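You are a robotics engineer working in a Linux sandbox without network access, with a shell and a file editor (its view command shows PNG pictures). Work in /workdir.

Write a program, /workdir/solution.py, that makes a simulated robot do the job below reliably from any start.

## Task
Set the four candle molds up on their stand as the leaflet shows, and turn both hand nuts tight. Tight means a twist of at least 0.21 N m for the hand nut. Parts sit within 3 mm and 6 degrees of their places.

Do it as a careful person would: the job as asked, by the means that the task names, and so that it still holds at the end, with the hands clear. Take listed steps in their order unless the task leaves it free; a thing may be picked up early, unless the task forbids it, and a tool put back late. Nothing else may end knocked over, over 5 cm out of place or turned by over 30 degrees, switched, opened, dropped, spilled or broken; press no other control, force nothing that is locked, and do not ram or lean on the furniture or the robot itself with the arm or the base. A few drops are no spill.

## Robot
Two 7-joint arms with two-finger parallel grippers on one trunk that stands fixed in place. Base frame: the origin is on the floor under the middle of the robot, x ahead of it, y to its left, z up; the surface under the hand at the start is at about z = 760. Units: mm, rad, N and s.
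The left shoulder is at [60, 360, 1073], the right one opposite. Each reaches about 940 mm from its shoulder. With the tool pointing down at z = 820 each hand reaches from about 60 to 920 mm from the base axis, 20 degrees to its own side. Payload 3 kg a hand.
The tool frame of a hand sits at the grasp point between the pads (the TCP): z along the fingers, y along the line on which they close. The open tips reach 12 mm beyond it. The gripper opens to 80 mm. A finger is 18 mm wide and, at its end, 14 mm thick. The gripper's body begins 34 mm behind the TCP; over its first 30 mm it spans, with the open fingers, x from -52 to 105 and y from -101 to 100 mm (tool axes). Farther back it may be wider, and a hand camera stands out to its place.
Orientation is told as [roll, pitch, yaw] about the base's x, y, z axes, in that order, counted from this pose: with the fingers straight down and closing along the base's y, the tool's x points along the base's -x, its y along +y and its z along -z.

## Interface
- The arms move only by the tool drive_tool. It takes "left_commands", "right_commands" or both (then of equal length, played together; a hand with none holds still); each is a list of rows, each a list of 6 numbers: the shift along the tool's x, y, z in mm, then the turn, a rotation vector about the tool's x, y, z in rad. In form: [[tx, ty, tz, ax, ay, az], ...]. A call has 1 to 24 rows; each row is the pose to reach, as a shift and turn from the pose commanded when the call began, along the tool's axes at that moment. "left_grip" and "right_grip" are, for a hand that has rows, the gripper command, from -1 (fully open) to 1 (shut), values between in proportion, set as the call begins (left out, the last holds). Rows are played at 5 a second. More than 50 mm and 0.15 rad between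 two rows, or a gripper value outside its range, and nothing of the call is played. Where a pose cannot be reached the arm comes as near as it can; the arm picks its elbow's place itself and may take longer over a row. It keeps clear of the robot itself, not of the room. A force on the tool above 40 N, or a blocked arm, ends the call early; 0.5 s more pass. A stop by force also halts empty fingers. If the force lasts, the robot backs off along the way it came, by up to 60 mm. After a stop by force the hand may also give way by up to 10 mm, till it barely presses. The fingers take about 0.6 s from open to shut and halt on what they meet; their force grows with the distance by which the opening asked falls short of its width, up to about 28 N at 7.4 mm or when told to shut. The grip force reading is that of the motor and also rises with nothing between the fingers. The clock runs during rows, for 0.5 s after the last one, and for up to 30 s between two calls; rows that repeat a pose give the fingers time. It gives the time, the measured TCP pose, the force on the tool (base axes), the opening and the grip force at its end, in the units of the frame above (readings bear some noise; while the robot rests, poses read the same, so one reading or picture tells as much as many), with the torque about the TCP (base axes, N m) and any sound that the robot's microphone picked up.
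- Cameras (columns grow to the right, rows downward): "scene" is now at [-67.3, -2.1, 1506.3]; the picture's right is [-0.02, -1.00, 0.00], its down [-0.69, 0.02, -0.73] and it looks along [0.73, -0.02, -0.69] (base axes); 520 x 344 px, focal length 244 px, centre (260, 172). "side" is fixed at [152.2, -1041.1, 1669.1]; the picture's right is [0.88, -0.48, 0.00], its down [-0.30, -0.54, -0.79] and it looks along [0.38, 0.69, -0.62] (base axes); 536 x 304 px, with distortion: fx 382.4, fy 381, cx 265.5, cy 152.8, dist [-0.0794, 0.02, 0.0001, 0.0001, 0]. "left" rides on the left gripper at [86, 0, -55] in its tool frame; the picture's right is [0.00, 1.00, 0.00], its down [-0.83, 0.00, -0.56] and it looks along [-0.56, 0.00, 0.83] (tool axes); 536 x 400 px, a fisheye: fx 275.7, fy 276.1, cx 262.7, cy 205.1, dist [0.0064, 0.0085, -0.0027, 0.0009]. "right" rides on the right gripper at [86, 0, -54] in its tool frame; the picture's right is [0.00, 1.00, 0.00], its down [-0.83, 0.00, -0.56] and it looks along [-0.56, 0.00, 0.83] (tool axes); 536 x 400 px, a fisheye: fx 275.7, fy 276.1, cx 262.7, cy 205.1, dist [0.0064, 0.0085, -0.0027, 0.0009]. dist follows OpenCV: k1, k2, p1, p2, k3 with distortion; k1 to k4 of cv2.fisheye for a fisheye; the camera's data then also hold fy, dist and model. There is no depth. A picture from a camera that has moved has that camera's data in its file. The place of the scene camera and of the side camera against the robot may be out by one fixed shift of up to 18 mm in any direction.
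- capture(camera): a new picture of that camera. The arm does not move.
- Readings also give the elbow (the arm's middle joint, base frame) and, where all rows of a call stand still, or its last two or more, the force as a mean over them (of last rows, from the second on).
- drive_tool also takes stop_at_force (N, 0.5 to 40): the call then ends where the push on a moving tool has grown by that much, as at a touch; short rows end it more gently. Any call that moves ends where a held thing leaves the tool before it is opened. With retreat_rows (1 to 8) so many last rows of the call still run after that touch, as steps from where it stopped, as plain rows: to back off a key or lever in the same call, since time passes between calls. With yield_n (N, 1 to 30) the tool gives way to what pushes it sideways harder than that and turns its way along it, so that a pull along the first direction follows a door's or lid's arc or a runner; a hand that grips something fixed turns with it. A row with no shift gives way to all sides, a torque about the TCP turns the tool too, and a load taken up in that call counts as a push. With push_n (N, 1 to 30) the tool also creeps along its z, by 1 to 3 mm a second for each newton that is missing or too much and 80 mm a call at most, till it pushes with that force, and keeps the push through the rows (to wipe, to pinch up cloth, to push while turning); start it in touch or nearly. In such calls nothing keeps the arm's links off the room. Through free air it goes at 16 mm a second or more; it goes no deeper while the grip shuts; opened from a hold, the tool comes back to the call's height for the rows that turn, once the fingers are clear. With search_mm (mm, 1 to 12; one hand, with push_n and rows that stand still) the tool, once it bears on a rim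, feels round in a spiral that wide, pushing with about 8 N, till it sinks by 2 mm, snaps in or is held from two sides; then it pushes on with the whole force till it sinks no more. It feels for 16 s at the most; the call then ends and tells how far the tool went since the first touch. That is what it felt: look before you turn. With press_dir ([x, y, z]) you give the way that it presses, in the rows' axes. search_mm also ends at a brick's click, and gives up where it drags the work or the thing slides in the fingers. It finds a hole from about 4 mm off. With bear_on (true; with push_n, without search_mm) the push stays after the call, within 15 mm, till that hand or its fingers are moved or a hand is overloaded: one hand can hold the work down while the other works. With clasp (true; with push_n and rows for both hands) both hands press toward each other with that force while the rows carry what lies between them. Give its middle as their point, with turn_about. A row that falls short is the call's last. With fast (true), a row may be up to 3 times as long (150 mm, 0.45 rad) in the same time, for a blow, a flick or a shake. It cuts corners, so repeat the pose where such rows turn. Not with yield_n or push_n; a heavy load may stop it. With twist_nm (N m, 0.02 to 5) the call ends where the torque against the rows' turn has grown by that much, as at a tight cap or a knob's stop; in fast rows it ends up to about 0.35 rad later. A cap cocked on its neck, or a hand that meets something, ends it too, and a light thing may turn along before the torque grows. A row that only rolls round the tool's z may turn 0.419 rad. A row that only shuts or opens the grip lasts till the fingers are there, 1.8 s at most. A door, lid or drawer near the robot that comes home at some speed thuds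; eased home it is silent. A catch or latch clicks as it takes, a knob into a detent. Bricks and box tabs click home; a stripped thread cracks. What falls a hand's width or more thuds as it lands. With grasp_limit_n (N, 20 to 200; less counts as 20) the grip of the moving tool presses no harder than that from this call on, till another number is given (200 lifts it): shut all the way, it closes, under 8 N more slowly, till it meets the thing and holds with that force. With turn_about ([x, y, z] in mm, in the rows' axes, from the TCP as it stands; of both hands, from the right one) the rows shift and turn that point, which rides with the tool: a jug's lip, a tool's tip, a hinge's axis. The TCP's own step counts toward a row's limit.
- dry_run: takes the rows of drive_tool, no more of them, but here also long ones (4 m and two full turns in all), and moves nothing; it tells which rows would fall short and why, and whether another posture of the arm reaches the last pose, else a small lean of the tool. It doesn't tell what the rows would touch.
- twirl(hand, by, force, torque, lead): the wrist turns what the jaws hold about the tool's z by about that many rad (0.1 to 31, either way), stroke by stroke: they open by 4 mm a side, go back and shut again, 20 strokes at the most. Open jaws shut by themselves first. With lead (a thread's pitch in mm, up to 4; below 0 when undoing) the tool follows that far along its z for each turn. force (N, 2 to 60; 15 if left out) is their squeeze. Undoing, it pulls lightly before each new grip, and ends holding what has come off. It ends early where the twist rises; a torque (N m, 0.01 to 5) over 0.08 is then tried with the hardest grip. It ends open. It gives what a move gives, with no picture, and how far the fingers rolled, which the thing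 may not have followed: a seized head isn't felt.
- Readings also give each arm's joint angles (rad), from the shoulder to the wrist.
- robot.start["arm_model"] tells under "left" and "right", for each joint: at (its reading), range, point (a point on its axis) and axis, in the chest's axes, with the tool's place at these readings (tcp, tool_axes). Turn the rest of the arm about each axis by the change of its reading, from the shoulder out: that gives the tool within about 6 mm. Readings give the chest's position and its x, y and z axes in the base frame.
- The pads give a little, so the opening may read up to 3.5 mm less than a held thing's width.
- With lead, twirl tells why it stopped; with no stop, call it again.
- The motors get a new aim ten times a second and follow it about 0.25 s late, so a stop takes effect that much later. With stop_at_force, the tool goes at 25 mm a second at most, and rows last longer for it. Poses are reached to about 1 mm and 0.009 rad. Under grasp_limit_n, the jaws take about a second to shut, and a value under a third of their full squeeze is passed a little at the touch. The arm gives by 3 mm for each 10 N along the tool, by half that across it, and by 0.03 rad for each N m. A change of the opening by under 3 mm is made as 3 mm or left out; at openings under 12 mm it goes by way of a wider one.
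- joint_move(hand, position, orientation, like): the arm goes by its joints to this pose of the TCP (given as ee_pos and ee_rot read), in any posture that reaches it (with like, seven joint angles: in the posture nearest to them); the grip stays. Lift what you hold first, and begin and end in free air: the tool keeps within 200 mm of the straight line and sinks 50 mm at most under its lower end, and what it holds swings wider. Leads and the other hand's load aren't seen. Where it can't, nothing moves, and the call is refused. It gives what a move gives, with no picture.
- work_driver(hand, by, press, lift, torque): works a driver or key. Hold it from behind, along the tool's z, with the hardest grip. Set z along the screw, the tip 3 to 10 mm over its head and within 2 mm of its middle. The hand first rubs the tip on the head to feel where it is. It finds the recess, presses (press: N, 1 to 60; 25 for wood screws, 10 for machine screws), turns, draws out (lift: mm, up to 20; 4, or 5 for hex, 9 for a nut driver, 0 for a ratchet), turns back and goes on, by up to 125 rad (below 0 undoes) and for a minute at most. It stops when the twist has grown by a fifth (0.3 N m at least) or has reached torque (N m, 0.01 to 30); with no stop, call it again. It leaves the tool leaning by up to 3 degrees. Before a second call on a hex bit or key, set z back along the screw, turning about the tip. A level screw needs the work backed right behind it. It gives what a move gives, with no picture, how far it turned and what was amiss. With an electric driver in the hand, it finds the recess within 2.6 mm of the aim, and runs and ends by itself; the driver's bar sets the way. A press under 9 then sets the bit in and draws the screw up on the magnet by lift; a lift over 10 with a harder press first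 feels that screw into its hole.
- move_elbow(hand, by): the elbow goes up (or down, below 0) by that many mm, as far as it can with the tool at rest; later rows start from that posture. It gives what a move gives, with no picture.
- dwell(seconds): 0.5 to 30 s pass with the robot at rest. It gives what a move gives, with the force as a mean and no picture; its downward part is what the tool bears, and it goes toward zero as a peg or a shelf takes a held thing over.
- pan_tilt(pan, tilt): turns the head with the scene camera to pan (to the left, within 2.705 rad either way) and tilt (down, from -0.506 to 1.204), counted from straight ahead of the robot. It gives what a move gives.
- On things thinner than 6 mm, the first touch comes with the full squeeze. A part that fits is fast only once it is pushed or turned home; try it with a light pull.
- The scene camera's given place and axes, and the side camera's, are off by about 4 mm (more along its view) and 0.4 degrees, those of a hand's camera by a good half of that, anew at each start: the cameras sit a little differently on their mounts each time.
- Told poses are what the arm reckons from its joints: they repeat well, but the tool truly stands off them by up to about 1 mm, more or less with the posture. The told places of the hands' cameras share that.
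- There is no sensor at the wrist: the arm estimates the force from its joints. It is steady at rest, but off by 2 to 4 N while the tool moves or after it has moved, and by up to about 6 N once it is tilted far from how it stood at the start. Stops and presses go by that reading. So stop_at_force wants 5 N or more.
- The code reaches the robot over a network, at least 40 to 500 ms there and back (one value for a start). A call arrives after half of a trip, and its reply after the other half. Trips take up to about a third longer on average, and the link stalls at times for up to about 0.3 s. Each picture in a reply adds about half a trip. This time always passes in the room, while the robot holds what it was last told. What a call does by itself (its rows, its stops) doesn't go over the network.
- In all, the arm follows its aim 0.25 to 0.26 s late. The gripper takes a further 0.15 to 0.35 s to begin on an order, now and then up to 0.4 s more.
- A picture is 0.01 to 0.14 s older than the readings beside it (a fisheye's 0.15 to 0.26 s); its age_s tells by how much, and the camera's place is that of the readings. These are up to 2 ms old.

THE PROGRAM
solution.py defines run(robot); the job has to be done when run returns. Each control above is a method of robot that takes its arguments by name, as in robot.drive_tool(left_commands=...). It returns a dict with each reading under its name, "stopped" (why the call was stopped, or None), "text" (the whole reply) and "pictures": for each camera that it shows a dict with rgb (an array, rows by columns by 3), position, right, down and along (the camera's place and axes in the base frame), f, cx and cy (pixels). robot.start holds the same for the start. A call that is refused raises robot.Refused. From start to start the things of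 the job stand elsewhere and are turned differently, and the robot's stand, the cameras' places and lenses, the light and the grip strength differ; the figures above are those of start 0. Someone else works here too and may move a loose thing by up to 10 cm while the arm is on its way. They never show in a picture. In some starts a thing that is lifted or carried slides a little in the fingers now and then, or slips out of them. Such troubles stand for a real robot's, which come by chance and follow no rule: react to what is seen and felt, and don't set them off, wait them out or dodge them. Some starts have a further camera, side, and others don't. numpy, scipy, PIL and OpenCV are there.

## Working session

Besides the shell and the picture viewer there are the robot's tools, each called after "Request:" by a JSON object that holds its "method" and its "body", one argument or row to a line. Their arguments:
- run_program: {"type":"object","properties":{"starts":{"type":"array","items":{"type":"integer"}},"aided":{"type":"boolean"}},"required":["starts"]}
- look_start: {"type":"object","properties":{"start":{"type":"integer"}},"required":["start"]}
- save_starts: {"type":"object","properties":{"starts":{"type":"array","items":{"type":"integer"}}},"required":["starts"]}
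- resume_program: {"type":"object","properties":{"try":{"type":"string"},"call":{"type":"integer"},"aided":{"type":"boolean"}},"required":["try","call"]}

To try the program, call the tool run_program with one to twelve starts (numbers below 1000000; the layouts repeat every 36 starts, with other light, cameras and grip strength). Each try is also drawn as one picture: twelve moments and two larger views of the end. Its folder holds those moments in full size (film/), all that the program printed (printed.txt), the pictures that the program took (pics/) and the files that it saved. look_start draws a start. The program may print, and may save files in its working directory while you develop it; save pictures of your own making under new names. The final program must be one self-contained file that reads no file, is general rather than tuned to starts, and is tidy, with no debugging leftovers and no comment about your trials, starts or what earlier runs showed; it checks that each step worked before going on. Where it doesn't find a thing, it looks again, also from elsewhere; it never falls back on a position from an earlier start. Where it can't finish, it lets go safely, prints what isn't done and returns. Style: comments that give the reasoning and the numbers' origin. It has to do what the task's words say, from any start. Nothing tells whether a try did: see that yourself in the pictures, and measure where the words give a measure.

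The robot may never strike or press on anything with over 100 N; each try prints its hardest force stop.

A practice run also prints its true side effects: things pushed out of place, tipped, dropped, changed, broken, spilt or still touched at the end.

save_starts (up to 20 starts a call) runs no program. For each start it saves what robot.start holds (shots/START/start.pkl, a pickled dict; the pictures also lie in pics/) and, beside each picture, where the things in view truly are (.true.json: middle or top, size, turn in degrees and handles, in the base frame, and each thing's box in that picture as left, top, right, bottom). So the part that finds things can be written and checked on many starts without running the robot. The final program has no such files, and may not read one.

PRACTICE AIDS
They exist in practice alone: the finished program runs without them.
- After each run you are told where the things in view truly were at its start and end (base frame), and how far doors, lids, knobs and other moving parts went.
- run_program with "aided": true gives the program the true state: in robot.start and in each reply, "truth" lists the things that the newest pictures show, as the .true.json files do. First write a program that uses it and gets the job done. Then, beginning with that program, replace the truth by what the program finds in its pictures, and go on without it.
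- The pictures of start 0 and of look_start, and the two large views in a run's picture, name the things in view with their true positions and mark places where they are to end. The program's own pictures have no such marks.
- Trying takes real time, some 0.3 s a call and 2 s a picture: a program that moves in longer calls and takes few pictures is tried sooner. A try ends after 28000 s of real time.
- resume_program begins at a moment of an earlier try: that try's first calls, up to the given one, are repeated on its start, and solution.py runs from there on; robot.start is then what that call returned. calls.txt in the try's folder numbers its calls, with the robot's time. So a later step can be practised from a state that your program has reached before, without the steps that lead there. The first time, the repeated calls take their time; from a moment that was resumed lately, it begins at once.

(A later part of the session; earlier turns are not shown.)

```bash
cd /workdir && cat src/a_geom.py src/b_fit.py
```

```text
import copy

import cv2
import numpy as np
from scipy import ndimage
from scipy.spatial import cKDTree
from scipy.spatial.transform import Rotation

# ---------------------------------------------------------------------------
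# Sizes of the kit in mm, measured in close pictures of the hand cameras.
# Every part has its origin at the middle of its foot; long parts lie along y.
# ---------------------------------------------------------------------------
DESK_Z = 760.0              # as the task gives it; the board's fit refines it
BOARD = (165.0, 365.0, 12.0)
BLOCK, BLOCK_AT = (43.0, 47.5, 28.0), (95.0, -242.5, 12.0)    # the pins' block, fixed on it
BLOCK_HOLES = [(x, y, 4.0) for x in (-25, 25) for y in (-27.5, 27.5)]    # their floors
BASE = (45.0, 160.0, 18.0)  # the stand's base: half width, half length, height
BASE_FEET = 5.0
RING_Y = (96.0, 32.0, -32.0, -96.0)
RING_IN, RING_OUT, RING_TOP = 20.6, 24.0, 26.2
STUD_Y = (140.0, -140.0)
STUD_SHOULDER, STUD_TOP = 110.0, 138.0
FOOT_R, FLANGE_R, FLANGE_FOOT, FLANGE_H = 19.1, 20.0, 2.2, 14.0
SPIGOT_R, SPIGOT_H, PLUG_TOP_R, PLUG_H = 15.2, 22.0, 13.7, 25.0
FUNNEL_R = 4.2
TUBE_R, BORE_R, TUBE_H = 18.0, 15.5, 80.0
ROD_R, KNOB_R, KNOB_FOOT, PIN_H = 1.8, 6.5, 106.0, 122.0
BAR = (24.0, 158.0, 10.0)
POUR_R, STUD_HOLE_R = 12.0, 4.3
NUT_FLAT, NUT_H, NUT_HOLE_R, BOSS_R, BOSS_H = 15.0, 17.0, 4.1, 8.0, 5.2

X, Y, Z = np.eye(3)


def unit(v):
    return v / (np.linalg.norm(v, axis=-1, keepdims=True) + 1e-12)


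def turn(vector):
    return Rotation.from_rotvec(vector).as_matrix()


def rot_z(degrees):
    return turn(np.radians(degrees) * Z)


def turn_of(matrix):
    return Rotation.from_matrix(matrix).as_rotvec()


def wrap(degrees, period=360.0):
    return (degrees + period / 2) % period - period / 2


class Frame:
    """A place and its axes (the columns of R)."""

    def __init__(self, p=(0, 0, 0), R=None):
        self.p = np.array(p, float)
        self.R = np.eye(3) if R is None else np.array(R, float)

    def __matmul__(self, other):
        return Frame(self.out(other.p), self.R @ other.R)

    def inv(self):
        return Frame(-self.p @ self.R, self.R.T)

    def out(self, points):
        return np.asarray(points, float) @ self.R.T + self.p

    def into(self, points):
        return (np.asarray(points, float) - self.p) @ self.R

    def moved(self, shift=(0, 0, 0), spin=(0, 0, 0)):
        return Frame(self.p + shift, turn(np.array(spin, float)) @ self.R)

    @property
    def yaw(self):
        return np.degrees(np.arctan2(-self.R[0, 1], self.R[1, 1]))

    @property
    def tilt(self):
        return np.degrees(np.arccos(np.clip(self.R[2, 2], -1, 1)))


class Solid:
    """A box, or a cylinder along z, by its middle and half sizes."""

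    def __init__(self, middle, half, rounded=False):
        self.middle, self.half = np.array(middle, float), np.array(half, float)
        self.rounded = rounded

    def distance(self, points):
        q = np.abs(points - self.middle)
        if self.rounded:
            q = np.stack([np.hypot(q[..., 0], q[..., 1]), q[..., 2]], -1) - self.half[1:]
        else:
            q = q - self.half
        return np.sqrt((np.maximum(q, 0) ** 2).sum(-1)) + np.minimum(q.max(-1), 0)

    def hides(self, points, eye, grow):
        """Which points have this solid, grown by so many mm, between them and the eye."""
        o, d, half = points - self.middle, eye - points + 1e-9, self.half + grow
        a, b = (-half - o) / d, (half - o) / d
        near, far = np.minimum(a, b).max(-1), np.maximum(a, b).min(-1)
        if self.rounded:
            dd = (d[:, :2] ** 2).sum(-1)
            mid = -(o[:, :2] * d[:, :2]).sum(-1) / dd
            room = mid ** 2 - ((o[:, :2] ** 2).sum(-1) - half[0] ** 2) / dd
            root = np.sqrt(np.maximum(room, 0))
            near = np.maximum(near, mid - root)
            far = np.where(room > 0, np.minimum(far, mid + root), -1)
        return np.maximum(near, 0) < np.minimum(far, 1)

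    def skin(self, step):
        """Points on the surface, about a step apart."""
        axes = [np.linspace(-h, h, int(np.ceil(2 * h / step)) + 1) for h in self.half]
        if self.rounded:
            r = self.half[0]
            a = np.linspace(0, 2 * np.pi, max(6, int(2 * np.pi * r / step)), endpoint=False)
            rim = np.stack([np.cos(a), np.sin(a), 0 * a], -1) * r
            points = [rim + z * Z for z in axes[2]] + [rim[::2] / 2 + self.half[2] * Z]
            return np.vstack(points) + self.middle
        grid = np.stack(np.meshgrid(*axes), -1).reshape(-1, 3)
        return grid[(np.abs(grid) > self.half - 1e-6).any(-1)] + self.middle


def box(x0, x1, y0, y1, z0, z1):
    low, high = np.array([x0, y0, z0], float), np.array([x1, y1, z1], float)
    return Solid((low + high) / 2, np.abs(high - low) / 2)


def slab(size):
    return box(-size[0], size[0], -size[1], size[1], 0, size[2])


def cylinder(r, z0, z1, y=0.0):
    return Solid((0, y, (z0 + z1) / 2), (r, r, abs(z1 - z0) / 2), True)


SOLIDS = {
    "stand": [slab(BASE)]
    + [cylinder(5, BASE[2], STUD_SHOULDER, y) for y in STUD_Y]
    + [cylinder(4, STUD_SHOULDER, STUD_TOP, y) for y in STUD_Y]
    + [cylinder(RING_OUT, BASE[2], RING_TOP, y) for y in RING_Y],
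    "plug": [cylinder(FLANGE_R, FLANGE_FOOT, FLANGE_H), cylinder(FOOT_R, 0, FLANGE_FOOT),
             cylinder(SPIGOT_R, FLANGE_H, SPIGOT_H), cylinder(PLUG_TOP_R, SPIGOT_H, PLUG_H)],
    "tube": [cylinder(TUBE_R, 0, TUBE_H)],
    "pin": [cylinder(ROD_R, 0, KNOB_FOOT), cylinder(KNOB_R, KNOB_FOOT, PIN_H)],
    "bar": [slab(BAR)],
    "nut": [cylinder(BOSS_R, 0, BOSS_H), cylinder(NUT_FLAT, BOSS_H, NUT_H)],
    "block": [slab(BLOCK)],
    "board": [slab(BOARD)] + [box(-104, -36, y - 5, y + 5, 0, 24) for y in (-65, 65)],  # bar rests
}
HEIGHT = {"stand": BASE[2], "plug": PLUG_H, "tube": TUBE_H, "pin": PIN_H, "bar": BAR[2],
          "nut": NUT_H, "block": BLOCK[2], "board": BOARD[2]}


def part_skin(kind, frame, step):
    return frame.out(np.vstack([solid.skin(step) for solid in SOLIDS[kind]]))


def hand_solids(gap):
    """The hand in its tool frame, as the other hand's camera shows it."""
    g = gap / 2
    solids = [box(-22, 22, -103, 103, -60, -34), box(-29, 29, -103, 103, -100, -60),
              box(-52, -29, -16, 16, -83, -47),      # the box opposite the camera
              box(74, 108, -13, 13, -82, -47),       # the camera
              box(29, 80, -6, 6, -96, -66),          # its bracket
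              cylinder(46, -270, -100), box(-33, 33, -92, 92, -152, -100)]
    for s in (-1, 1):                                # a finger slants out behind its pad
        solids += [box(-9, 9, s * g, s * (g + 14.5), -5, 12),
                   box(-10, 10, s * (g + 6), s * (g + 20), -13, -5),
                   box(-10.5, 10.5, s * (g + 2), s * (g + 26), -34, -13)]
    return solids


# ---------------------------------------------------------------------------
# Pictures, and fitting a part's outline to them
# ---------------------------------------------------------------------------
class View:
    """A picture of a hand's fisheye camera, with the hand's pose when it was taken."""

    def __init__(self, picture, tool, gap, mount):
        self.rgb = picture["rgb"].astype(np.float32)
        u, _, v = np.linalg.svd(np.array([picture["right"], picture["down"], picture["along"]]).T)
        self.told = Frame(picture["position"], u @ v)
        self.eye = self.told @ mount
        self.tool, self.gap = tool, gap
        self.f = np.array([picture["f"], picture.get("fy", picture["f"])])
        self.c = np.array([picture["cx"], picture["cy"]])
        self.k = np.array(picture.get("dist", [0, 0, 0, 0]), float)

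    def bend(self, angle):
        t = angle * angle
        return 1 + t * (self.k[0] + t * (self.k[1] + t * (self.k[2] + t * self.k[3])))

    def project(self, points):
        q = self.eye.into(points)
        r = np.hypot(q[..., 0], q[..., 1]) + 1e-9
        angle = np.arctan2(r, q[..., 2])
        return q[..., :2] * (angle * self.bend(angle) / r)[..., None] * self.f + self.c

    def sample(self, pixels):
        pixels = pixels.astype(np.float32)
        return cv2.remap(self.rgb, pixels[..., 0], pixels[..., 1], cv2.INTER_CUBIC)

    def shows(self, points, margin=6):
        """Which points lie in the picture and not behind the hand itself."""
        points = np.atleast_2d(points)
        pixels = self.project(points)
        seen = ((pixels > margin) & (pixels < np.array(self.rgb.shape[1::-1]) - margin)).all(-1)
        seen &= np.linalg.norm((pixels - self.c) / self.f, axis=-1) < 1.06   # black corners
        q, eye = self.tool.into(points), self.tool.into(self.eye.p)
        hand = hand_solids(self.gap)
        for solid in hand[:1] + hand[7:]:
            seen &= ~solid.hides(q, eye, 1.0)
        return seen


# Colour mixes that are high on the part's side of an edge; either of a pair may answer.
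# They are linear in R, G, B, so blur does not shift the edge, and a colour cast keeps their signs.
RED = np.array([1.0, -1.8, 0.0] * 2)               # a plug against anything else
WOOD = np.array([1.0, 0.0, -1.0] * 2)              # wood against the blue board
METAL = np.array([0.0, 0.0, 1.0] * 2)              # a ring's top against wood
LIGHT = np.array([0.4, 0.4, 0.2] * 2)
PALE = np.array([0.0, 0.0, 1.0, 0.7, 0.0, 0.0])    # brighter than the board or than the desk
ANY = np.zeros(6)                                  # any change of colour


def circle(r, z, mix, y=0.0, n=40):
    """Edge points as rows of place, direction, outward side and colour mix."""
    a = np.arange(n) * 2 * np.pi / n
    out = np.stack([np.cos(a), np.sin(a), 0 * a], -1)
    return np.hstack([out * r + [0, y, z], np.cross(Z, out), out, np.tile(mix, (n, 1))])


def line(a, b, out, mix, step):
    n = max(2, int(np.linalg.norm(b - a) / step))
    t = (np.arange(n)[:, None] + 1) / (n + 1)
    return np.hstack([a + t * (b - a), np.tile(np.r_[unit(b - a), out, mix], (n, 1))])


def limbs(eye, r, z0, z1, mix, step, y=0.0):
    """The two lines along which a cylinder meets its background."""
    heading = np.arctan2(eye[1] - y, eye[0])
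    half = np.arccos(min(1.0, r / (np.hypot(eye[0], eye[1] - y) + 1e-9)))
    sides = [np.array([np.cos(a), np.sin(a), 0]) for a in (heading - half, heading + half)]
    rows = np.vstack([line(s * r + [0, y, z0], s * r + [0, y, z1], s, mix, step) for s in sides])
    return rows if half > 0.2 else rows[:0]


def skyline(rim, eye, up):
    """Of the rim of a top (up 1) or a foot (up -1), the part with just one face in view."""
    ray = eye - rim[:, :3]
    rim = rim[((ray * rim[:, 6:9]).sum(-1) > 0) != (ray[:, 2] * up > 0)]
    rim[:, 8] = up
    return rim


def drum(eye, r, z0, z1, mix, n):
    return np.vstack([skyline(circle(r, z0, mix, n=n), eye, -1), limbs(eye, r, z0, z1, mix, 2.0),
                      skyline(circle(r, z1, mix, n=n), eye, 1)])


def prism(eye, corners, z0, z1, mix, step):
    ends = np.roll(corners, -1, 0)
    outs = unit(np.cross(ends - corners, Z))
    faces = ((eye - corners) * outs).sum(-1) > 0
    rows = []
    for i, (a, b) in enumerate(zip(corners, ends)):
        rows += [skyline(line(a + z * Z, b + z * Z, outs[i], mix, step), eye, up)
                 for z, up in ((z0, -1), (z1, 1))]
        if faces[i] != faces[i - 1]:
            rows.append(line(a + z0 * Z, a + z1 * Z, outs[i] + outs[i - 1], mix, step))
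    return np.vstack(rows)


def rectangle(size):
    return np.array([[1, 1, 0], [-1, 1, 0], [-1, -1, 0], [1, -1, 0]]) * np.array(size)


def outline(kind, eye):
    """The edges that a part shows to an eye, in the part's own frame."""
    rims, marks, inside = [], [], []     # against the background, on the part, in its bore
    above, below = bool(eye[2] > HEIGHT[kind]), bool(eye[2] < 0)
    if kind == "board":
        rims = [prism(eye, rectangle(BOARD), 0, BOARD[2], -WOOD, 15.0)]
    elif kind == "block":
        rims = [prism(eye, rectangle(BLOCK), 0, BLOCK[2], WOOD, 4.0)]
    elif kind == "stand":
        rims = [prism(eye, rectangle(BASE), BASE_FEET, BASE[2], WOOD, 6.0)]
        for y in RING_Y:
            marks += [circle(RING_OUT, RING_TOP, METAL, y), circle(RING_IN, RING_TOP, -METAL, y)]
    elif kind == "plug":
        rims = [skyline(circle(FOOT_R, 0, RED, n=60), eye, -1),
                drum(eye, FLANGE_R, FLANGE_FOOT, FLANGE_H, RED, 60),
                drum(eye, SPIGOT_R, FLANGE_H, SPIGOT_H, RED, 40),
                skyline(circle(PLUG_TOP_R, PLUG_H, RED), eye, 1)]
        marks = above * [circle(FUNNEL_R, PLUG_H, -LIGHT, n=24)]
    elif kind == "tube":
        end, far, up = (TUBE_H, 0, -1) if eye[2] > TUBE_H / 2 else (0, TUBE_H, 1)
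        rims = [limbs(eye, TUBE_R, 0, TUBE_H, ANY, 5.0), skyline(circle(TUBE_R, far, ANY), eye, up)]
        if abs(unit(eye - end * Z)[2]) > 0.25 and (above or below):
            marks = [circle(TUBE_R, end, PALE), circle(BORE_R, end, -LIGHT)]
            bore = circle(BORE_R, far, ANY)
            mouth = bore[:, :3] + (eye - bore[:, :3]) * (end - far) / (eye[2] - far)
            inside = [bore[np.hypot(mouth[:, 0], mouth[:, 1]) < BORE_R - 1.5]]
        else:
            rims.append(skyline(circle(TUBE_R, end, ANY), eye, -up))
    elif kind == "pin":
        rims = [drum(eye, KNOB_R, KNOB_FOOT, PIN_H, ANY, 24),
                limbs(eye, ROD_R, 0, KNOB_FOOT, ANY, 4.0)]
    elif kind == "bar":
        rims = [prism(eye, rectangle(BAR), 0, BAR[2], WOOD, 6.0)]
        marks = [circle(POUR_R, BAR[2], -LIGHT, y, 30) for y in RING_Y]
        marks += [circle(STUD_HOLE_R, BAR[2], -LIGHT, y, 14) for y in STUD_Y]
    else:
        a = np.radians(22.5 + 45 * np.arange(8))
        corners = np.stack([np.cos(a), np.sin(a), 0 * a], -1) * NUT_FLAT / np.cos(np.pi / 8)
        rims = [prism(eye, corners, BOSS_H, NUT_H, -PALE, 1.8)]
        marks = [drum(eye, BOSS_R, 0, BOSS_H, WOOD, 24)]
        marks += above * [circle(NUT_HOLE_R, NUT_H, -LIGHT, n=20)]
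        marks += below * [circle(NUT_HOLE_R, 0, -LIGHT, n=20)]
    rims = np.vstack(rims)
    if kind == "plug":       # red on red shows nothing
        for solid in SOLIDS[kind]:
            rims = rims[~solid.hides(eye + 2 * (rims[:, :3] - eye), eye, -0.3)]
    edges = np.vstack([rims] + marks)
    for solid in SOLIDS[kind]:
        edges = edges[~solid.hides(edges[:, :3], eye, -0.4)]
    return np.vstack([edges] + inside)


def visible_edges(view, kind, frame, others):
    """A part's edge points in the base frame, less those that something hides."""
    edges = outline(kind, frame.into(view.eye.p))
    edges = np.hstack([frame.out(edges[:, :3]), edges[:, 3:6] @ frame.R.T,
                       edges[:, 6:9] @ frame.R.T, edges[:, 9:]])
    edges = edges[view.shows(edges[:, :3])]
    # Starting 3 mm toward the eye keeps what a part stands on from hiding it.
    points = edges[:, :3] + 3 * unit(view.eye.p - edges[:, :3])
    seen = np.ones(len(edges), bool)
    for other_kind, other in others:
        q, eye = other.into(points), other.into(view.eye.p)
        for solid in SOLIDS[other_kind]:
            seen &= ~solid.hides(q, eye, 0.7)
    return edges[seen]


def match_edges(view, edges, window):
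    """Looks across each edge for the real one.

    Gives its offset in pixels, how sure that is (0 to 1), and the pixels that the
    edge moves per mm of each base axis.
    """
    points = edges[:, :3]
    pixels = view.project(points)
    slope = np.stack([view.project(points + 0.1 * a) - pixels for a in (X, Y, Z)], -1) * 10
    along = unit(np.einsum("nij,nj->ni", slope, edges[:, 3:6]))
    across = along[:, ::-1] * [1, -1]
    across *= np.sign(np.einsum("ni,nij,nj->n", across, slope, edges[:, 6:9]) + 1e-9)[:, None]
    steps = np.arange(-window - 2, window + 2.01, 0.5)
    strip = sum(view.sample(pixels[:, None] + steps[:, None] * across[:, None] + t * along[:, None])
                for t in (-1, 0, 1)) / 3
    fall = -2 * ndimage.gaussian_filter1d(strip, 1.4, axis=1, order=1, mode="nearest")
    mix = edges[:, 9:].reshape(-1, 2, 3)
    strength = np.where(mix.any((1, 2))[:, None], np.einsum("nsc,nmc->nsm", fall, mix).max(-1),
                        np.linalg.norm(fall, axis=-1) * 0.6)
    peak = (strength >= np.roll(strength, 1, 1)) & (strength >= np.roll(strength, -1, 1))
    nearness = np.exp(-(steps / window) ** 2) * (np.abs(steps) <= window)
    i = np.clip(np.argmax(strength * peak * nearness, 1), 1, len(steps) - 2)
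    n = np.arange(len(i))
    before, top, after = strength[n, i - 1], strength[n, i], strength[n, i + 1]
    offset = steps[i] + 0.25 * np.clip((before - after) / (before - 2 * top + after - 1e-9), -1, 1)
    sure = np.clip((top - 1.5) / 4, 0, 1) * peak[n, i]     # grain makes about 1.5 levels a pixel
    return offset, sure, np.einsum("ni,nij->nj", across, slope)


class Fit:
    """A fitted pose; score is the share of the visible outline that was found on its place."""

    def __init__(self, frame, score, count, mount=None):
        self.frame, self.score, self.count, self.mount = frame, score, count, mount
        self.merit = count * (score - 0.5)     # points found, less points missed

    def refutes(self, least):
        """A thing that is all but hidden shows neither that it is there nor that it is gone."""
        return self.count > 20 and self.score < least


def freedom(shift, spin=(0, 0, 0), axes=np.eye(3)):
    """How far a fit may move a part: mm along and degrees about the given axes."""
    return np.block([[axes * np.array(shift), np.zeros((3, 3))],
                     [np.zeros((3, 3)), axes * np.radians(spin)]])


def fit(views, kind, frame, free, others=(), windows=(7, 4, 2.5, 2), pivot=None, mount=None):
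    """Moves a part's model till its outline lies on the edges in the pictures.

    With a mount given, the camera's seat on the hand is fitted too. Each picture
    may then also be off a little by itself, since the arm's pose is only reckoned.
    """
    pivot = Z * (HEIGHT[kind] / 2 if pivot is None else pivot)
    calibrating = mount is not None
    seat = freedom((3, 3, 3), (0.4, 0.4, 0.4))
    jitter = freedom((0.2, 0.2, 0.2), (0.04, 0.04, 0.04))
    size = 6 + calibrating * 6 * (1 + len(views))
    total, score, count = np.zeros(size), 0.0, 0
    start, views = frame, [copy.copy(v) for v in views]
    for window in windows:
        rows, offsets, sures = [], [], []
        for i, view in enumerate(views):
            edges = visible_edges(view, kind, frame, others)
            if len(edges) == 0:
                continue
            offset, sure, gain = match_edges(view, edges, window)
            row = np.zeros((len(edges), size))
            row[:, :6] = np.hstack([gain, np.cross(edges[:, :3] - frame.out(pivot), gain)]) @ free
            if calibrating:
                lever = np.cross(edges[:, :3] - view.eye.p, gain)
                camera = -np.hstack([gain @ view.eye.R, lever @ view.eye.R])
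                row[:, 6:12], row[:, 12 + 6 * i:18 + 6 * i] = camera @ seat, camera @ jitter
            rows.append(row), offsets.append(offset), sures.append(sure)
        if not rows:
            return Fit(start, 0.0, 0, mount)
        rows, offset, sure = np.vstack(rows), np.hstack(offsets), np.hstack(sures)
        step = np.zeros(size)
        for scale in np.geomspace(window, max(0.5, window / 4), 5):
            weight = sure / (1 + ((offset - rows @ step) / scale) ** 2) ** 2
            step = np.linalg.solve(rows.T @ (rows * weight[:, None]) + np.eye(size),
                                   rows.T @ (offset * weight) - total)
        total += step
        change = free @ total[:6]
        frame = start.moved(spin=change[3:])
        frame.p = start.out(pivot) + change[:3] - frame.R @ pivot
        score = float(np.mean((np.abs(offset - rows @ step) < 1.2) & (sure > 0.15)))
        count = len(offset)
        if calibrating:
            change = seat @ total[6:12]
            fitted = mount @ Frame(change[:3], turn(change[3:]))
            for i, view in enumerate(views):
                own = jitter @ total[12 + 6 * i:18 + 6 * i]
                view.eye = view.told @ fitted @ Frame(own[:3], turn(own[3:]))
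    return Fit(frame, score, count, fitted if calibrating else None)


def rod_contrast(view, frame):
    """How well both sides of a pin's rod lie on edges. It mirrors the room, so one may mislead."""
    rows = limbs(frame.into(view.eye.p), ROD_R, 10, KNOB_FOOT, ANY, 2.0)
    inner, outer = view.sample(view.project(frame.out(
        [rows[:, :3] + d * rows[:, 6:9] for d in (-0.6, 0.6)])))
    return np.sqrt(np.linalg.norm(inner - outer, axis=-1)).reshape(2, -1).min(0).sum()
```

```bash
cd /workdir && cat src/c_hand.py src/d_find.py src/e_plan.py
```

```text
# ---------------------------------------------------------------------------
# The arms
# ---------------------------------------------------------------------------
DOWN = np.diag([-1.0, 1.0, -1.0])   # the tool's axes with the fingers straight down
UPPER_ARM, FOREARM = 326.6, 392.8   # from the arm's model in robot.start
STRETCH = UPPER_ARM + FOREARM - 6   # the most that is asked from shoulder to wrist
ROW_MM, ROW_RAD = 40.0, 0.13        # a little under what a row may take


class Trouble(Exception):
    """A step did not work; the text says what was seen or felt."""


def tool_axes(yaw, lean=0.0):
    """A lean below 0 tips the hand about its closing line so that the camera rides high."""
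    return rot_z(yaw) @ turn(-np.radians(lean) * Y) @ DOWN


def swing_to(a, b):
    """The shortest turn that takes direction a to direction b."""
    axis = np.cross(a, b)
    return unit(axis) * np.arctan2(np.linalg.norm(axis), a @ b)


class Hand:
    """One arm. Rows count from the commanded pose, which no reading gives: aim tracks it."""

    def __init__(self, robot, side):
        self.robot, self.side = robot, side
        self.sign = 1 if side == "left" else -1
        self.shoulder = np.array(robot.start["chest position"]) + [60, 360 * self.sign, 0]
        self.mount, self.bias, self.sightings = Frame(), np.zeros(3), []
        self.shunned = []     # poses that the arm did not get to, or not away from
        self.fence = None     # the y beyond which the parked other hand is in the way
        self.wall = np.inf    # the y of a wall on the left
        self.read(robot.start)
        self.aim = self.pose

    def read(self, reply):
        angles = Rotation.from_euler("xyz", reply[self.side + "_ee_rot"])
        self.reading = Frame(reply[self.side + "_ee_pos"], angles.as_matrix() @ DOWN)
        self.pose = self.reading.moved(self.bias)
        self.gap = reply[self.side + "_finger_gap"]
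        self.stopped, self.said = reply["stopped"], reply["text"]
        self.fell_short = "out of reach" in self.said

    def wrist(self, p, z):
        """The wrist's middle: 207 mm behind the TCP and 88 mm across, toward the shoulder."""
        back = p - 207 * z
        to_shoulder = self.shoulder - back
        return back + 88 * unit(to_shoulder - z * (to_shoulder * z).sum(-1, keepdims=True))

    def slack(self, p, z):
        """How many mm of reach are left at this TCP with the fingers along z."""
        return STRETCH - np.linalg.norm(self.wrist(p, z) - self.shoulder, axis=-1)

    def within(self, frame, spare):
        """The pose, drawn toward the shoulder if it leaves less reach than that."""
        for _ in range(3):
            inward = unit((self.shoulder - self.wrist(frame.p, frame.R[:, 2])) * [1, 1, 0])
            frame = frame.moved(max(0.0, spare - self.slack(frame.p, frame.R[:, 2])) * inward)
        return frame

    def forearm(self, p, z):
        """The direction from the elbow to the wrist, with the elbow on top."""
        line = self.wrist(p, z) - self.shoulder
        span = np.linalg.norm(line, axis=-1, keepdims=True)
        along, up = line / span, unit(Z - line * line[..., 2:] / span ** 2)
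        ahead = (span ** 2 + FOREARM ** 2 - UPPER_ARM ** 2) / (2 * span)
        return unit(ahead * along - np.sqrt(np.maximum(FOREARM ** 2 - ahead ** 2, 0)) * up)

    def roll(self, p, R):
        """Degrees from the middle of the last joint's range."""
        x, y = ((self.forearm(p, R[..., 2]) * R[..., i]).sum(-1) for i in (0, 1))
        return wrap(np.degrees(np.arctan2(-y, -x)) + 45 * self.sign)

    def overbent(self, p, z):
        """The wrist bends back by 33 degrees at most, and the forearm's crank takes 12 of them."""
        forearm = self.forearm(p, z)
        return (z * unit(Z - forearm * forearm[..., 2:])).sum(-1) > np.sin(np.radians(18))

    def split(self, frame):
        """A pose's yaw, counted so that the last joint stays in range, and its lean."""
        lean = swing_to(-Z, frame.R[:, 2])
        yaw = Frame(R=turn(-lean) @ frame.R @ DOWN).yaw
        about = self.roll(frame.p, frame.R) - self.roll(frame.p, DOWN)
        return about + wrap(yaw - about), lean @ rot_z(yaw)

    def route(self, start, goal, step):
        """Poses from start to goal. Yaw and lean change apart, so a held part stays upright."""
        (yaw0, lean0), (yaw1, lean1) = self.split(start), self.split(goal)
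        least = min(self.slack(f.p, f.R[:, 2]) for f in (start, goal)) - 3
        sweep = np.linalg.norm((goal.p - start.p)[:2]) + 3 * abs(yaw1 - yaw0)
        count = max(1, int(np.ceil(np.linalg.norm(goal.p - start.p) / step)))
        while True:
            poses = []
            for t in np.arange(count + 1) / count:
                R = rot_z(yaw0 + t * (yaw1 - yaw0)) @ turn(lean0 + t * (lean1 - lean0)) @ DOWN
                # A stretched arm stalls, so a wide sweep bows inward to leave 30 mm of reach.
                spare = min(30, least + 0.3 * sweep * min(t, 1 - t))
                poses.append(self.within(Frame(start.p + t * (goal.p - start.p), R), spare))
            if all(np.linalg.norm(b.p - a.p) < step + 5
                   and np.linalg.norm(turn_of(a.R.T @ b.R)) < ROW_RAD
                   for a, b in zip(poses, poses[1:])):
                return poses[1:]
            count += 1

    def play(self, poses, **options):
        for i in range(0, len(poses), 24):
            steps = [self.aim.inv() @ pose for pose in poses[i:i + 24]]
            rows = [np.r_[s.p, turn_of(s.R)].tolist() for s in steps]
            self.read(self.robot.drive_tool(**{self.side + "_commands": rows}, **options))
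            if self.stopped or self.fell_short:      # either makes the pose reached the aim
                self.aim = self.pose
                return
            self.aim = self.aim @ steps[-1]

    def check_arrival(self, goal):
        if self.stopped or np.linalg.norm(self.pose.p - goal.p) > 8:
            self.aim = self.pose
            self.shunned += [goal, self.pose] * (self.gap > 5)    # unless a lost load stopped it
            raise Trouble(f"the {self.side} arm did not get to its goal: "
                          f"{self.stopped or 'it is out of reach'}")

    def move(self, *goals, step=ROW_MM):
        """Goes through free air. The arm lags 0.25 s, so it rests two rows at each corner."""
        legs = zip((self.aim,) + goals, goals)
        self.play([pose for a, b in legs for pose in self.route(a, b, step) + [b] * 2])
        self.check_arrival(goals[-1])

    def feel(self, *goals, force):
        """Goes slowly through the goals; tells whether a touch of that force ended it."""
        legs = zip((self.aim,) + goals, goals)
        poses = [pose for a, b in legs for pose in self.route(a, b, 4.5)]
        self.play(poses + poses[-1:] * 2, stop_at_force=force)
        if self.fell_short:
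            self.check_arrival(goals[-1])
        if not self.stopped and np.linalg.norm(self.pose.p - self.aim.p) > 3:
            self.play([self.pose] * 2)      # held up with no stop: do not stay pressing
            return True
        return bool(self.stopped)

    def grip(self, gap):
        self.play([self.aim] * 3, **{self.side + "_grip": float(np.clip(1 - gap / 40, -1, 1))})

    def look(self):
        """A picture. The camera's told place is steadier than the TCP's, so it sets the aim.

        The two readings differ by the camera's seat and by a fixed shift of up to 1 mm.
        """
        picture = self.robot.capture(camera=self.side)["pictures"][self.side]
        view = View(picture, self.pose, self.gap, self.mount)
        self.sightings.append((self.reading, view.told))
        rows = [np.hstack([tcp.R, np.eye(3)]) for tcp, _ in self.sightings] + [0.3 * np.eye(6)[3:]]
        shifts = [eye.p - tcp.p for tcp, eye in self.sightings] + [np.zeros(3)]
        seat, self.bias = np.split(np.linalg.lstsq(np.vstack(rows), np.hstack(shifts))[0], 2)
        axes = Rotation.from_matrix([tcp.R.T @ eye.R for tcp, eye in self.sightings]).mean()
        self.aim = self.pose = view.tool = view.told @ Frame(seat, axes.as_matrix()).inv()
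        return view


# ---------------------------------------------------------------------------
# Finding things anywhere on the desk
# ---------------------------------------------------------------------------
CELL = 1.5     # mm; the search covers the desk as far as the arms reach
GRID = np.stack(np.meshgrid(np.arange(500, 980, CELL), np.arange(-720, 480, CELL), 0.0,
                            indexing="ij"), -1)[:, :, 0]

# How a thing stands out from above: the height over the board at which it does, the mix of
# log colours, its shape (half width, half length, corner radius, and the width of the rim that
# counts) and the turns worth trying.
SIGNS = {
    "board": (0, (-1, 0, 1), (BOARD[0], BOARD[1], 0, 40), range(-12, 13, 3)),
    "stand": (BASE[2], (1, 0, -1), (BASE[0], BASE[1], 0, 20), range(-48, 49, 3)),
    "bar": (18, (1, 0, -1), (BAR[0], BAR[1], 0, 12), range(-90, 90, 3)),
    "plug": (13, (1, -1, 0), (19, 19, 19, 19), [0]),
    "nut": (9, (0, 0, -1), (14, 14, 14, 14), [0]),                 # against the blue board
    "fallen nut": (9, (-0.5, 0, -0.5), (14, 14, 14, 14), [0]),     # against the brown desk
    "tube": (TUBE_H, (0.3, 0.4, 0.3), (TUBE_R, TUBE_R, TUBE_R, 2.5), [0]),
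    "lying tube": (16, (0, 0.5, 0.5), (12, 39, 0, 12), range(-90, 90, 15)),
    "pin": (6, (0.5, 1, -0.7), (KNOB_R, KNOB_R, KNOB_R, KNOB_R), [0]),    # a fallen one's knob
}


def stencil(shape, yaw):
    """Weights that take a shape's mean, less the mean of what lies close round it."""
    wide, long, corner, rim = shape
    band = 2.5 if rim < 4 else 5.0 if wide < 20 else 12.0
    n = int((np.hypot(wide, long) + 2 * band) / CELL)
    xy = np.mgrid[-n:n + 1, -n:n + 1].transpose(1, 2, 0) * CELL @ rot_z(yaw)[:2, :2]
    q = np.abs(xy) - [wide - corner, long - corner]
    d = np.linalg.norm(np.maximum(q, 0), axis=-1) + np.minimum(q.max(-1), 0) - corner
    inside, around = (d <= 0) & (d >= -rim), (d > band / 2) & (d < band * 1.5)
    if rim < 4:      # a tube's bore is darker than its rim too
        around |= (d < -rim - 1) & (d > -rim - 5)
    return (inside / inside.sum() - around / around.sum()).astype(np.float32)


def spots(views, sign, floor, count, allowed=True):
    """The likeliest places of a thing, best first, as frames on the board's level."""
    height, mix, shape, yaws = SIGNS[sign]
    points = GRID + (floor + height) * Z
    total, weights = 0.0, 0.0
    for view in views:
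        coarse = points[2::4, 2::4]
        seen = view.shows(coarse.reshape(-1, 3)).reshape(coarse.shape[:2])
        near = (200 / np.linalg.norm(coarse - view.eye.p, axis=-1)) ** 3
        weight = cv2.resize(seen * near, points.shape[1::-1])
        total += weight * (np.log(np.maximum(view.sample(view.project(points)), 0) + 12) @ mix)
        weights += weight
    # The views agree only on what really lies at this height; the rest is smeared.
    seen = (weights > 0.03).astype(np.float32)
    picture = (total / (weights + 1e-6)).astype(np.float32) * seen
    best, best_yaw = np.full(seen.shape, -9.0), np.zeros(seen.shape)
    for yaw in yaws:
        weight, answer = stencil(shape, yaw), 0.0
        for side in (1, -1):
            part = np.maximum(side * weight, 0)
            cover = cv2.filter2D(seen, -1, part, borderType=cv2.BORDER_CONSTANT)
            mean = cv2.filter2D(picture, -1, part, borderType=cv2.BORDER_CONSTANT) / (cover + 1e-3)
            answer += np.where(cover > 0.6, side * mean, -9)
        best_yaw[answer > best] = yaw
        best = np.maximum(best, answer)
    found, best = [], np.where(allowed, best, -9)
    while len(found) < count and best.max() > 0.08:
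        i = np.unravel_index(np.argmax(best), best.shape)
        found.append(Frame(GRID[i] + floor * Z, rot_z(best_yaw[i])))
        best[np.linalg.norm(GRID - GRID[i], axis=-1) < max(20, shape[0] * 1.3)] = -9
    return found


def nearest_views(views, point, count=3):
    views = [v for v in views if v.shows(point, 15)[0]]
    return sorted(views, key=lambda v: np.linalg.norm(v.eye.p - point))[:count]


def resting_poses(sign, spot, tipped):
    """The poses in which a thing seen at this spot may lie: upright, or any other."""
    if sign == "lying tube":
        R = spot.R @ turn(np.pi / 2 * X)
        return [Frame(spot.p + 12 * Z - R[:, 2] * TUBE_H / 2, R)] * tipped
    if sign == "pin":
        axes = [rot_z(h) @ turn(np.radians(88) * Y) for h in range(0, 360, 10)]
        return [Frame(spot.p + 3 * Z - R[:, 2] * (PIN_H - 8), R) for R in axes] * tipped
    kind = sign.split()[-1]
    spins = [rot_z(a) for a in ((0, 22.5) if kind == "nut" else (0,))]
    if kind == "bar":    # on its rests, which are 12 mm high, on the board, or half on something
        slopes = [turn(s * v) for s in (-1, 1) for v in (0.06 * X, 0.3 * Y)]
        poses = [Frame(6 * Z, R) for R in slopes] if tipped else [Frame(12 * Z), Frame()]
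        return [spot @ pose for pose in poses]
    if not tipped:
        return [Frame(spot.p, spot.R @ R) for R in spins]
    if kind not in ("plug", "nut"):
        return []
    # Leaning on the board's edge, on the side, on two rims, or upside down.
    axes = [rot_z(h) @ turn(np.radians(t) * Y) for t in (42, 90, 125) for h in range(0, 360, 45)]
    axes = [R @ spin for R in axes + [turn(np.pi * Y)] for spin in spins]
    return [Frame(spot.p + 9 * Z - R[:, 2] * HEIGHT[kind] / 2, R) for R in axes]


def best_pose(views, kind, starts, others):
    """Fits from every start, and once more from the best few."""
    def refit(frame, windows):
        spin = {"nut": 15, "stand": 3, "bar": 3, "board": 3}.get(kind, 0)
        if frame.tilt > 1:
            free = freedom((5, 5, 5), (15, 15, spin), frame.R)
        else:
            free = freedom((6, 6, 4), (0, 0, spin))
        return fit(views, kind, frame, free, others, windows, PIN_H - 8 if kind == "pin" else None)
    fits = sorted((refit(s, (9, 5, 2.5)) for s in starts), key=lambda f: -f.score)[:4]
    return max((refit(f.frame, (5, 3, 2, 2)) for f in fits), key=lambda f: f.merit, default=None)


# ---------------------------------------------------------------------------
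# Choosing grasps
# ---------------------------------------------------------------------------
WIDTH = {"plug": 30.0, "tube": 2 * TUBE_R, "pin": 2 * KNOB_R, "nut": 2 * NUT_FLAT,
         "bar": 2 * BAR[0]}
OPEN_BY = 12.0                         # the jaws pass a part this much wider than it is
LEANS = np.arange(-67.5, 53, 7.5)      # of the hand against the part's own axis
RISE = {"plug": 40, "pin": 40, "tube": 120, "bar": 40, "nut": 30}   # straight up, till it is free
RUN_UP = 20.0                          # pushing fingers come down this far behind a part
STANDS_UP = {"plug": 37.5, "nut": 22.5, "tube": 7.5}   # let go so far off upright, it settles

# In the board's frame: the desk, the wall on the left, and the room kept clear for the things
# behind the board, the shirt beside it and the leaflet, which leans back by 20 degrees.
DESK_EDGE, WALL = -195.0, 700.0
LEAFLET = Frame((175, 0, 0), turn(0.3 * Y)), box(0, 100, -225, 225, 0, 280)
ROOM = [(Frame(), box(DESK_EDGE, 600, -900, 900, -50, 0)),
        (Frame(), box(235, 600, -900, 900, 0, 70)),
        (Frame(), box(DESK_EDGE, 600, 555, 900, 0, 70)), LEAFLET]


def grasp(kind, yaw, lean):
    """The tool's pose in a part's frame. The pads' middle lies 3.5 mm beyond the TCP."""
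    R = tool_axes(yaw, lean)
    hang = 8.5 * abs(R[2, 2]) + 9 * abs(R[2, 0])       # from that middle to the lowest corner
    height = {"plug": FLANGE_H + 2 + hang, "tube": TUBE_H - 2, "pin": PIN_H - 7, "bar": BAR[2] - 2,
              "nut": BOSS_H + 1 + hang if abs(lean) < 90 else NUT_H - 2 - hang}[kind]
    return Frame(height * Z - 3.5 * R[:, 2], R)


def grasp_yaws(kind):
    return {"bar": (90, -90), "nut": np.arange(0, 360, 45)}.get(kind, np.arange(0, 360, 10))


def hand_skin(gap):
    """Points on the hand in its tool frame, close together on the fingers."""
    return np.vstack([s.skin(7.0 if s.half.max() < 10 else 60.0) for s in hand_solids(gap)])


class Clutter:
    """What the hand must not touch: points on the parts, and the flat things as solids."""

    def __init__(self, things):
        self.board = next(frame for kind, frame in things if kind == "board")
        self.flats = [(self.board @ frame, solid) for frame, solid in ROOM]
        points = []
        for kind, frame in things:
            for solid in SOLIDS[kind]:
                if not solid.rounded:
                    self.flats.append((frame, solid))
                if solid.half[0] < 100:
                    points.append(frame.out(solid.skin(7.0 if solid.rounded else 12.0)))
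        self.points = np.vstack(points)
        self.tree = cKDTree(self.points)

    def leaves_room(self, skin):
        """Whether a part with these surface points is well on the desk and reaches into nothing."""
        return (self.board.into(skin)[:, 0].min() > DESK_EDGE + 20
                and all(solid.distance(frame.into(skin)).min() > -4 for frame, solid in self.flats)
                and self.tree.query(skin)[0].min() > 2)

    def clearance(self, hand, P, R, gap):
        """The mm between all this and the hand, for each of many poses close together."""
        near = self.points[np.linalg.norm(self.points - P.mean(0), axis=-1) < 190]
        clear = np.full(len(P), 50.0)
        if len(near):
            local = ((near - P[:, None]) @ R).astype(np.float32)
            clear = np.min([s.distance(local).min(1) for s in hand_solids(gap)], 0)
        skin = hand_skin(gap)
        tips = skin[:, 2] > -6
        skin = skin @ R.transpose(0, 2, 1) + P[:, None]
        # The wrist and the forearm behind it, as balls of 65 mm.
        wrist = hand.wrist(P, R[:, :, 2])[:, None]
        balls = wrist + np.array([0, 70, 140])[:, None] * unit(hand.shoulder - wrist)
        clear = np.minimum(clear, self.tree.query(balls)[0].min(1) - 65)
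        for frame, solid in self.flats:
            # The tips may come closer to what the parts lie on: its height is well known.
            scale = np.where(tips & (solid.half[0] > 100) & (solid.half[2] < 30), 3, 1)
            clear = np.minimum(clear, (solid.distance(frame.into(skin)) * scale).min(1))
            clear = np.minimum(clear, solid.distance(frame.into(balls)).min(1) - 65)
        return clear


def best_poses(hand, poses, gap, clutter, entry):
    """Of {lean: poses}, the best pose of each lean that has one, as {lean: (cost, pose)}.

    The hand has to reach the pose from so many mm straight above it.
    """
    leans = np.array([lean for lean in poses for _ in poses[lean]])
    flat = [pose for lean in poses for pose in poses[lean]]
    P, R = np.array([f.p for f in flat]), np.array([f.R for f in flat])
    slack = np.minimum(hand.slack(P, R[:, :, 2]), hand.slack(P + entry * Z, R[:, :, 2]))
    roll = hand.roll(P, R)
    camera_low = np.degrees(np.arctan2(-R[:, 2, 0], -R[:, 2, 2]))
    askew = np.degrees(np.arcsin(np.minimum(np.abs(R[:, 2, 1]), 1)))     # the closing line's slope
    wrist = hand.wrist(P, R[:, :, 2])
    across = hand.sign * (np.array([P, P - 207 * R[:, :, 2]])[..., 1] - hand.fence) - [[0], [65]]
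    # Rolled clockwise, the left arm swings its elbow out, as if the wrist went 0.9 mm a degree.
    off_wall = hand.wall - wrist[:, 1] - 0.9 * np.maximum(-roll, 0)
    ok = np.flatnonzero((slack > 0) & (np.abs(roll) < 152) & (askew < 26) & (camera_low < 54)
                        & (camera_low > -69) & (across > 0).all(0) & (off_wall > 200))
    if len(ok) == 0:
        return {}
    clear = clutter.clearance(hand, P[ok], R[ok], gap)
    cost = (0.4 * np.maximum(10 - clear, 0) ** 2 + 0.1 * np.maximum(25 - clear, 0)
            + 0.2 * np.maximum(25 - slack[ok], 0) + 0.01 * np.abs(roll[ok]) + 0.5 * askew[ok]
            + 0.003 * camera_low[ok] ** 2 + 0.3 * np.maximum(camera_low[ok], 0)
            + 20 * hand.overbent(P[ok], R[ok, :, 2]))
    for bad in hand.shunned:      # the same spot, and turned by under 25 degrees
        cost += 30 * ((np.linalg.norm((P[ok] - bad.p)[:, :2], axis=-1) < 30)
                      & ((R[ok] * bad.R).sum((1, 2)) > 1 + 2 * np.cos(np.radians(25))))
    best = {}
    for i in np.argsort(cost):
        if clear[i] > 2:
            best.setdefault(leans[ok[i]], (cost[i], flat[ok[i]]))
    return best


def leans_for(kind, to_seat):
    """The wrist twirls a nut about the tool's axis, so that has to lie close to the stud's."""
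    return (-7.5, -6.0, -4.5, -3.0, 0.0, 3.0, 4.5, 6.0, 7.5) if kind == "nut" and to_seat else LEANS


def ways_to_take(hand, kind, frame, clutter, leans):
    """A tipped part or a dropped bar lies low, and may have to be held nearer to the fingertips."""
    ways = {}
    for lift in (0, 3, 6, 8) if frame.tilt > 10 or kind == "bar" else (0,):
        poses = {lean: [(frame @ grasp(kind, yaw, lean)).moved(lift * Z)
                        for yaw in grasp_yaws(kind)] for lean in leans}
        found = best_poses(hand, poses, WIDTH[kind] + OPEN_BY, clutter, RISE[kind])
        for lean, (cost, pose) in found.items():
            if lean not in ways or cost + 2 * lift < ways[lean][0]:
                ways[lean] = (cost + 2 * lift, pose)
    return ways


def ways_to_put(hand, kind, frame, clutter, leans):
    """A nut, being round on its stud, may go down at any turn."""
    yaws = grasp_yaws("plug" if kind == "nut" else kind)
    poses = {lean: [frame @ grasp(kind, yaw, lean) for yaw in yaws] for lean in leans}
    return best_poses(hand, poses, WIDTH[kind] + OPEN_BY, clutter, RISE[kind])


def ways_to_push(hand, kind, frame, heading, clutter):
    """Yields (cost, start, shift), ever farther, for shut fingers that push a part along."""
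    way, skin = rot_z(heading) @ X, part_skin(kind, frame, 5.0)
    foot = np.r_[skin.mean(0)[:2], skin[:, 2].min()]
    behind = foot + (((skin - foot) @ way).min() - RUN_UP - 15) * way    # a finger is 15 mm thick
    axes = [tool_axes(heading + yaw, lean) for yaw in range(0, 360, 90) for lean in (-40, -20, 0, 20)]
    starts = [Frame(behind + (4 - (hand_skin(0) @ R[2]).min()) * Z, R) for R in axes]
    costs = dict.fromkeys(range(len(starts)), 0.0)
    for far in range(0, 260, 20):
        poses = {i: [starts[i].moved(far * way)] for i in costs}
        found = best_poses(hand, poses, 0, clutter, 40)
        costs = {i: max(costs[i], found[i][0]) for i in found}
        if not costs or not clutter.leaves_room(skin + max(0, far - RUN_UP) * way):
            return
        best = min(costs, key=costs.get)
        yield costs[best], starts[best], far * way
```

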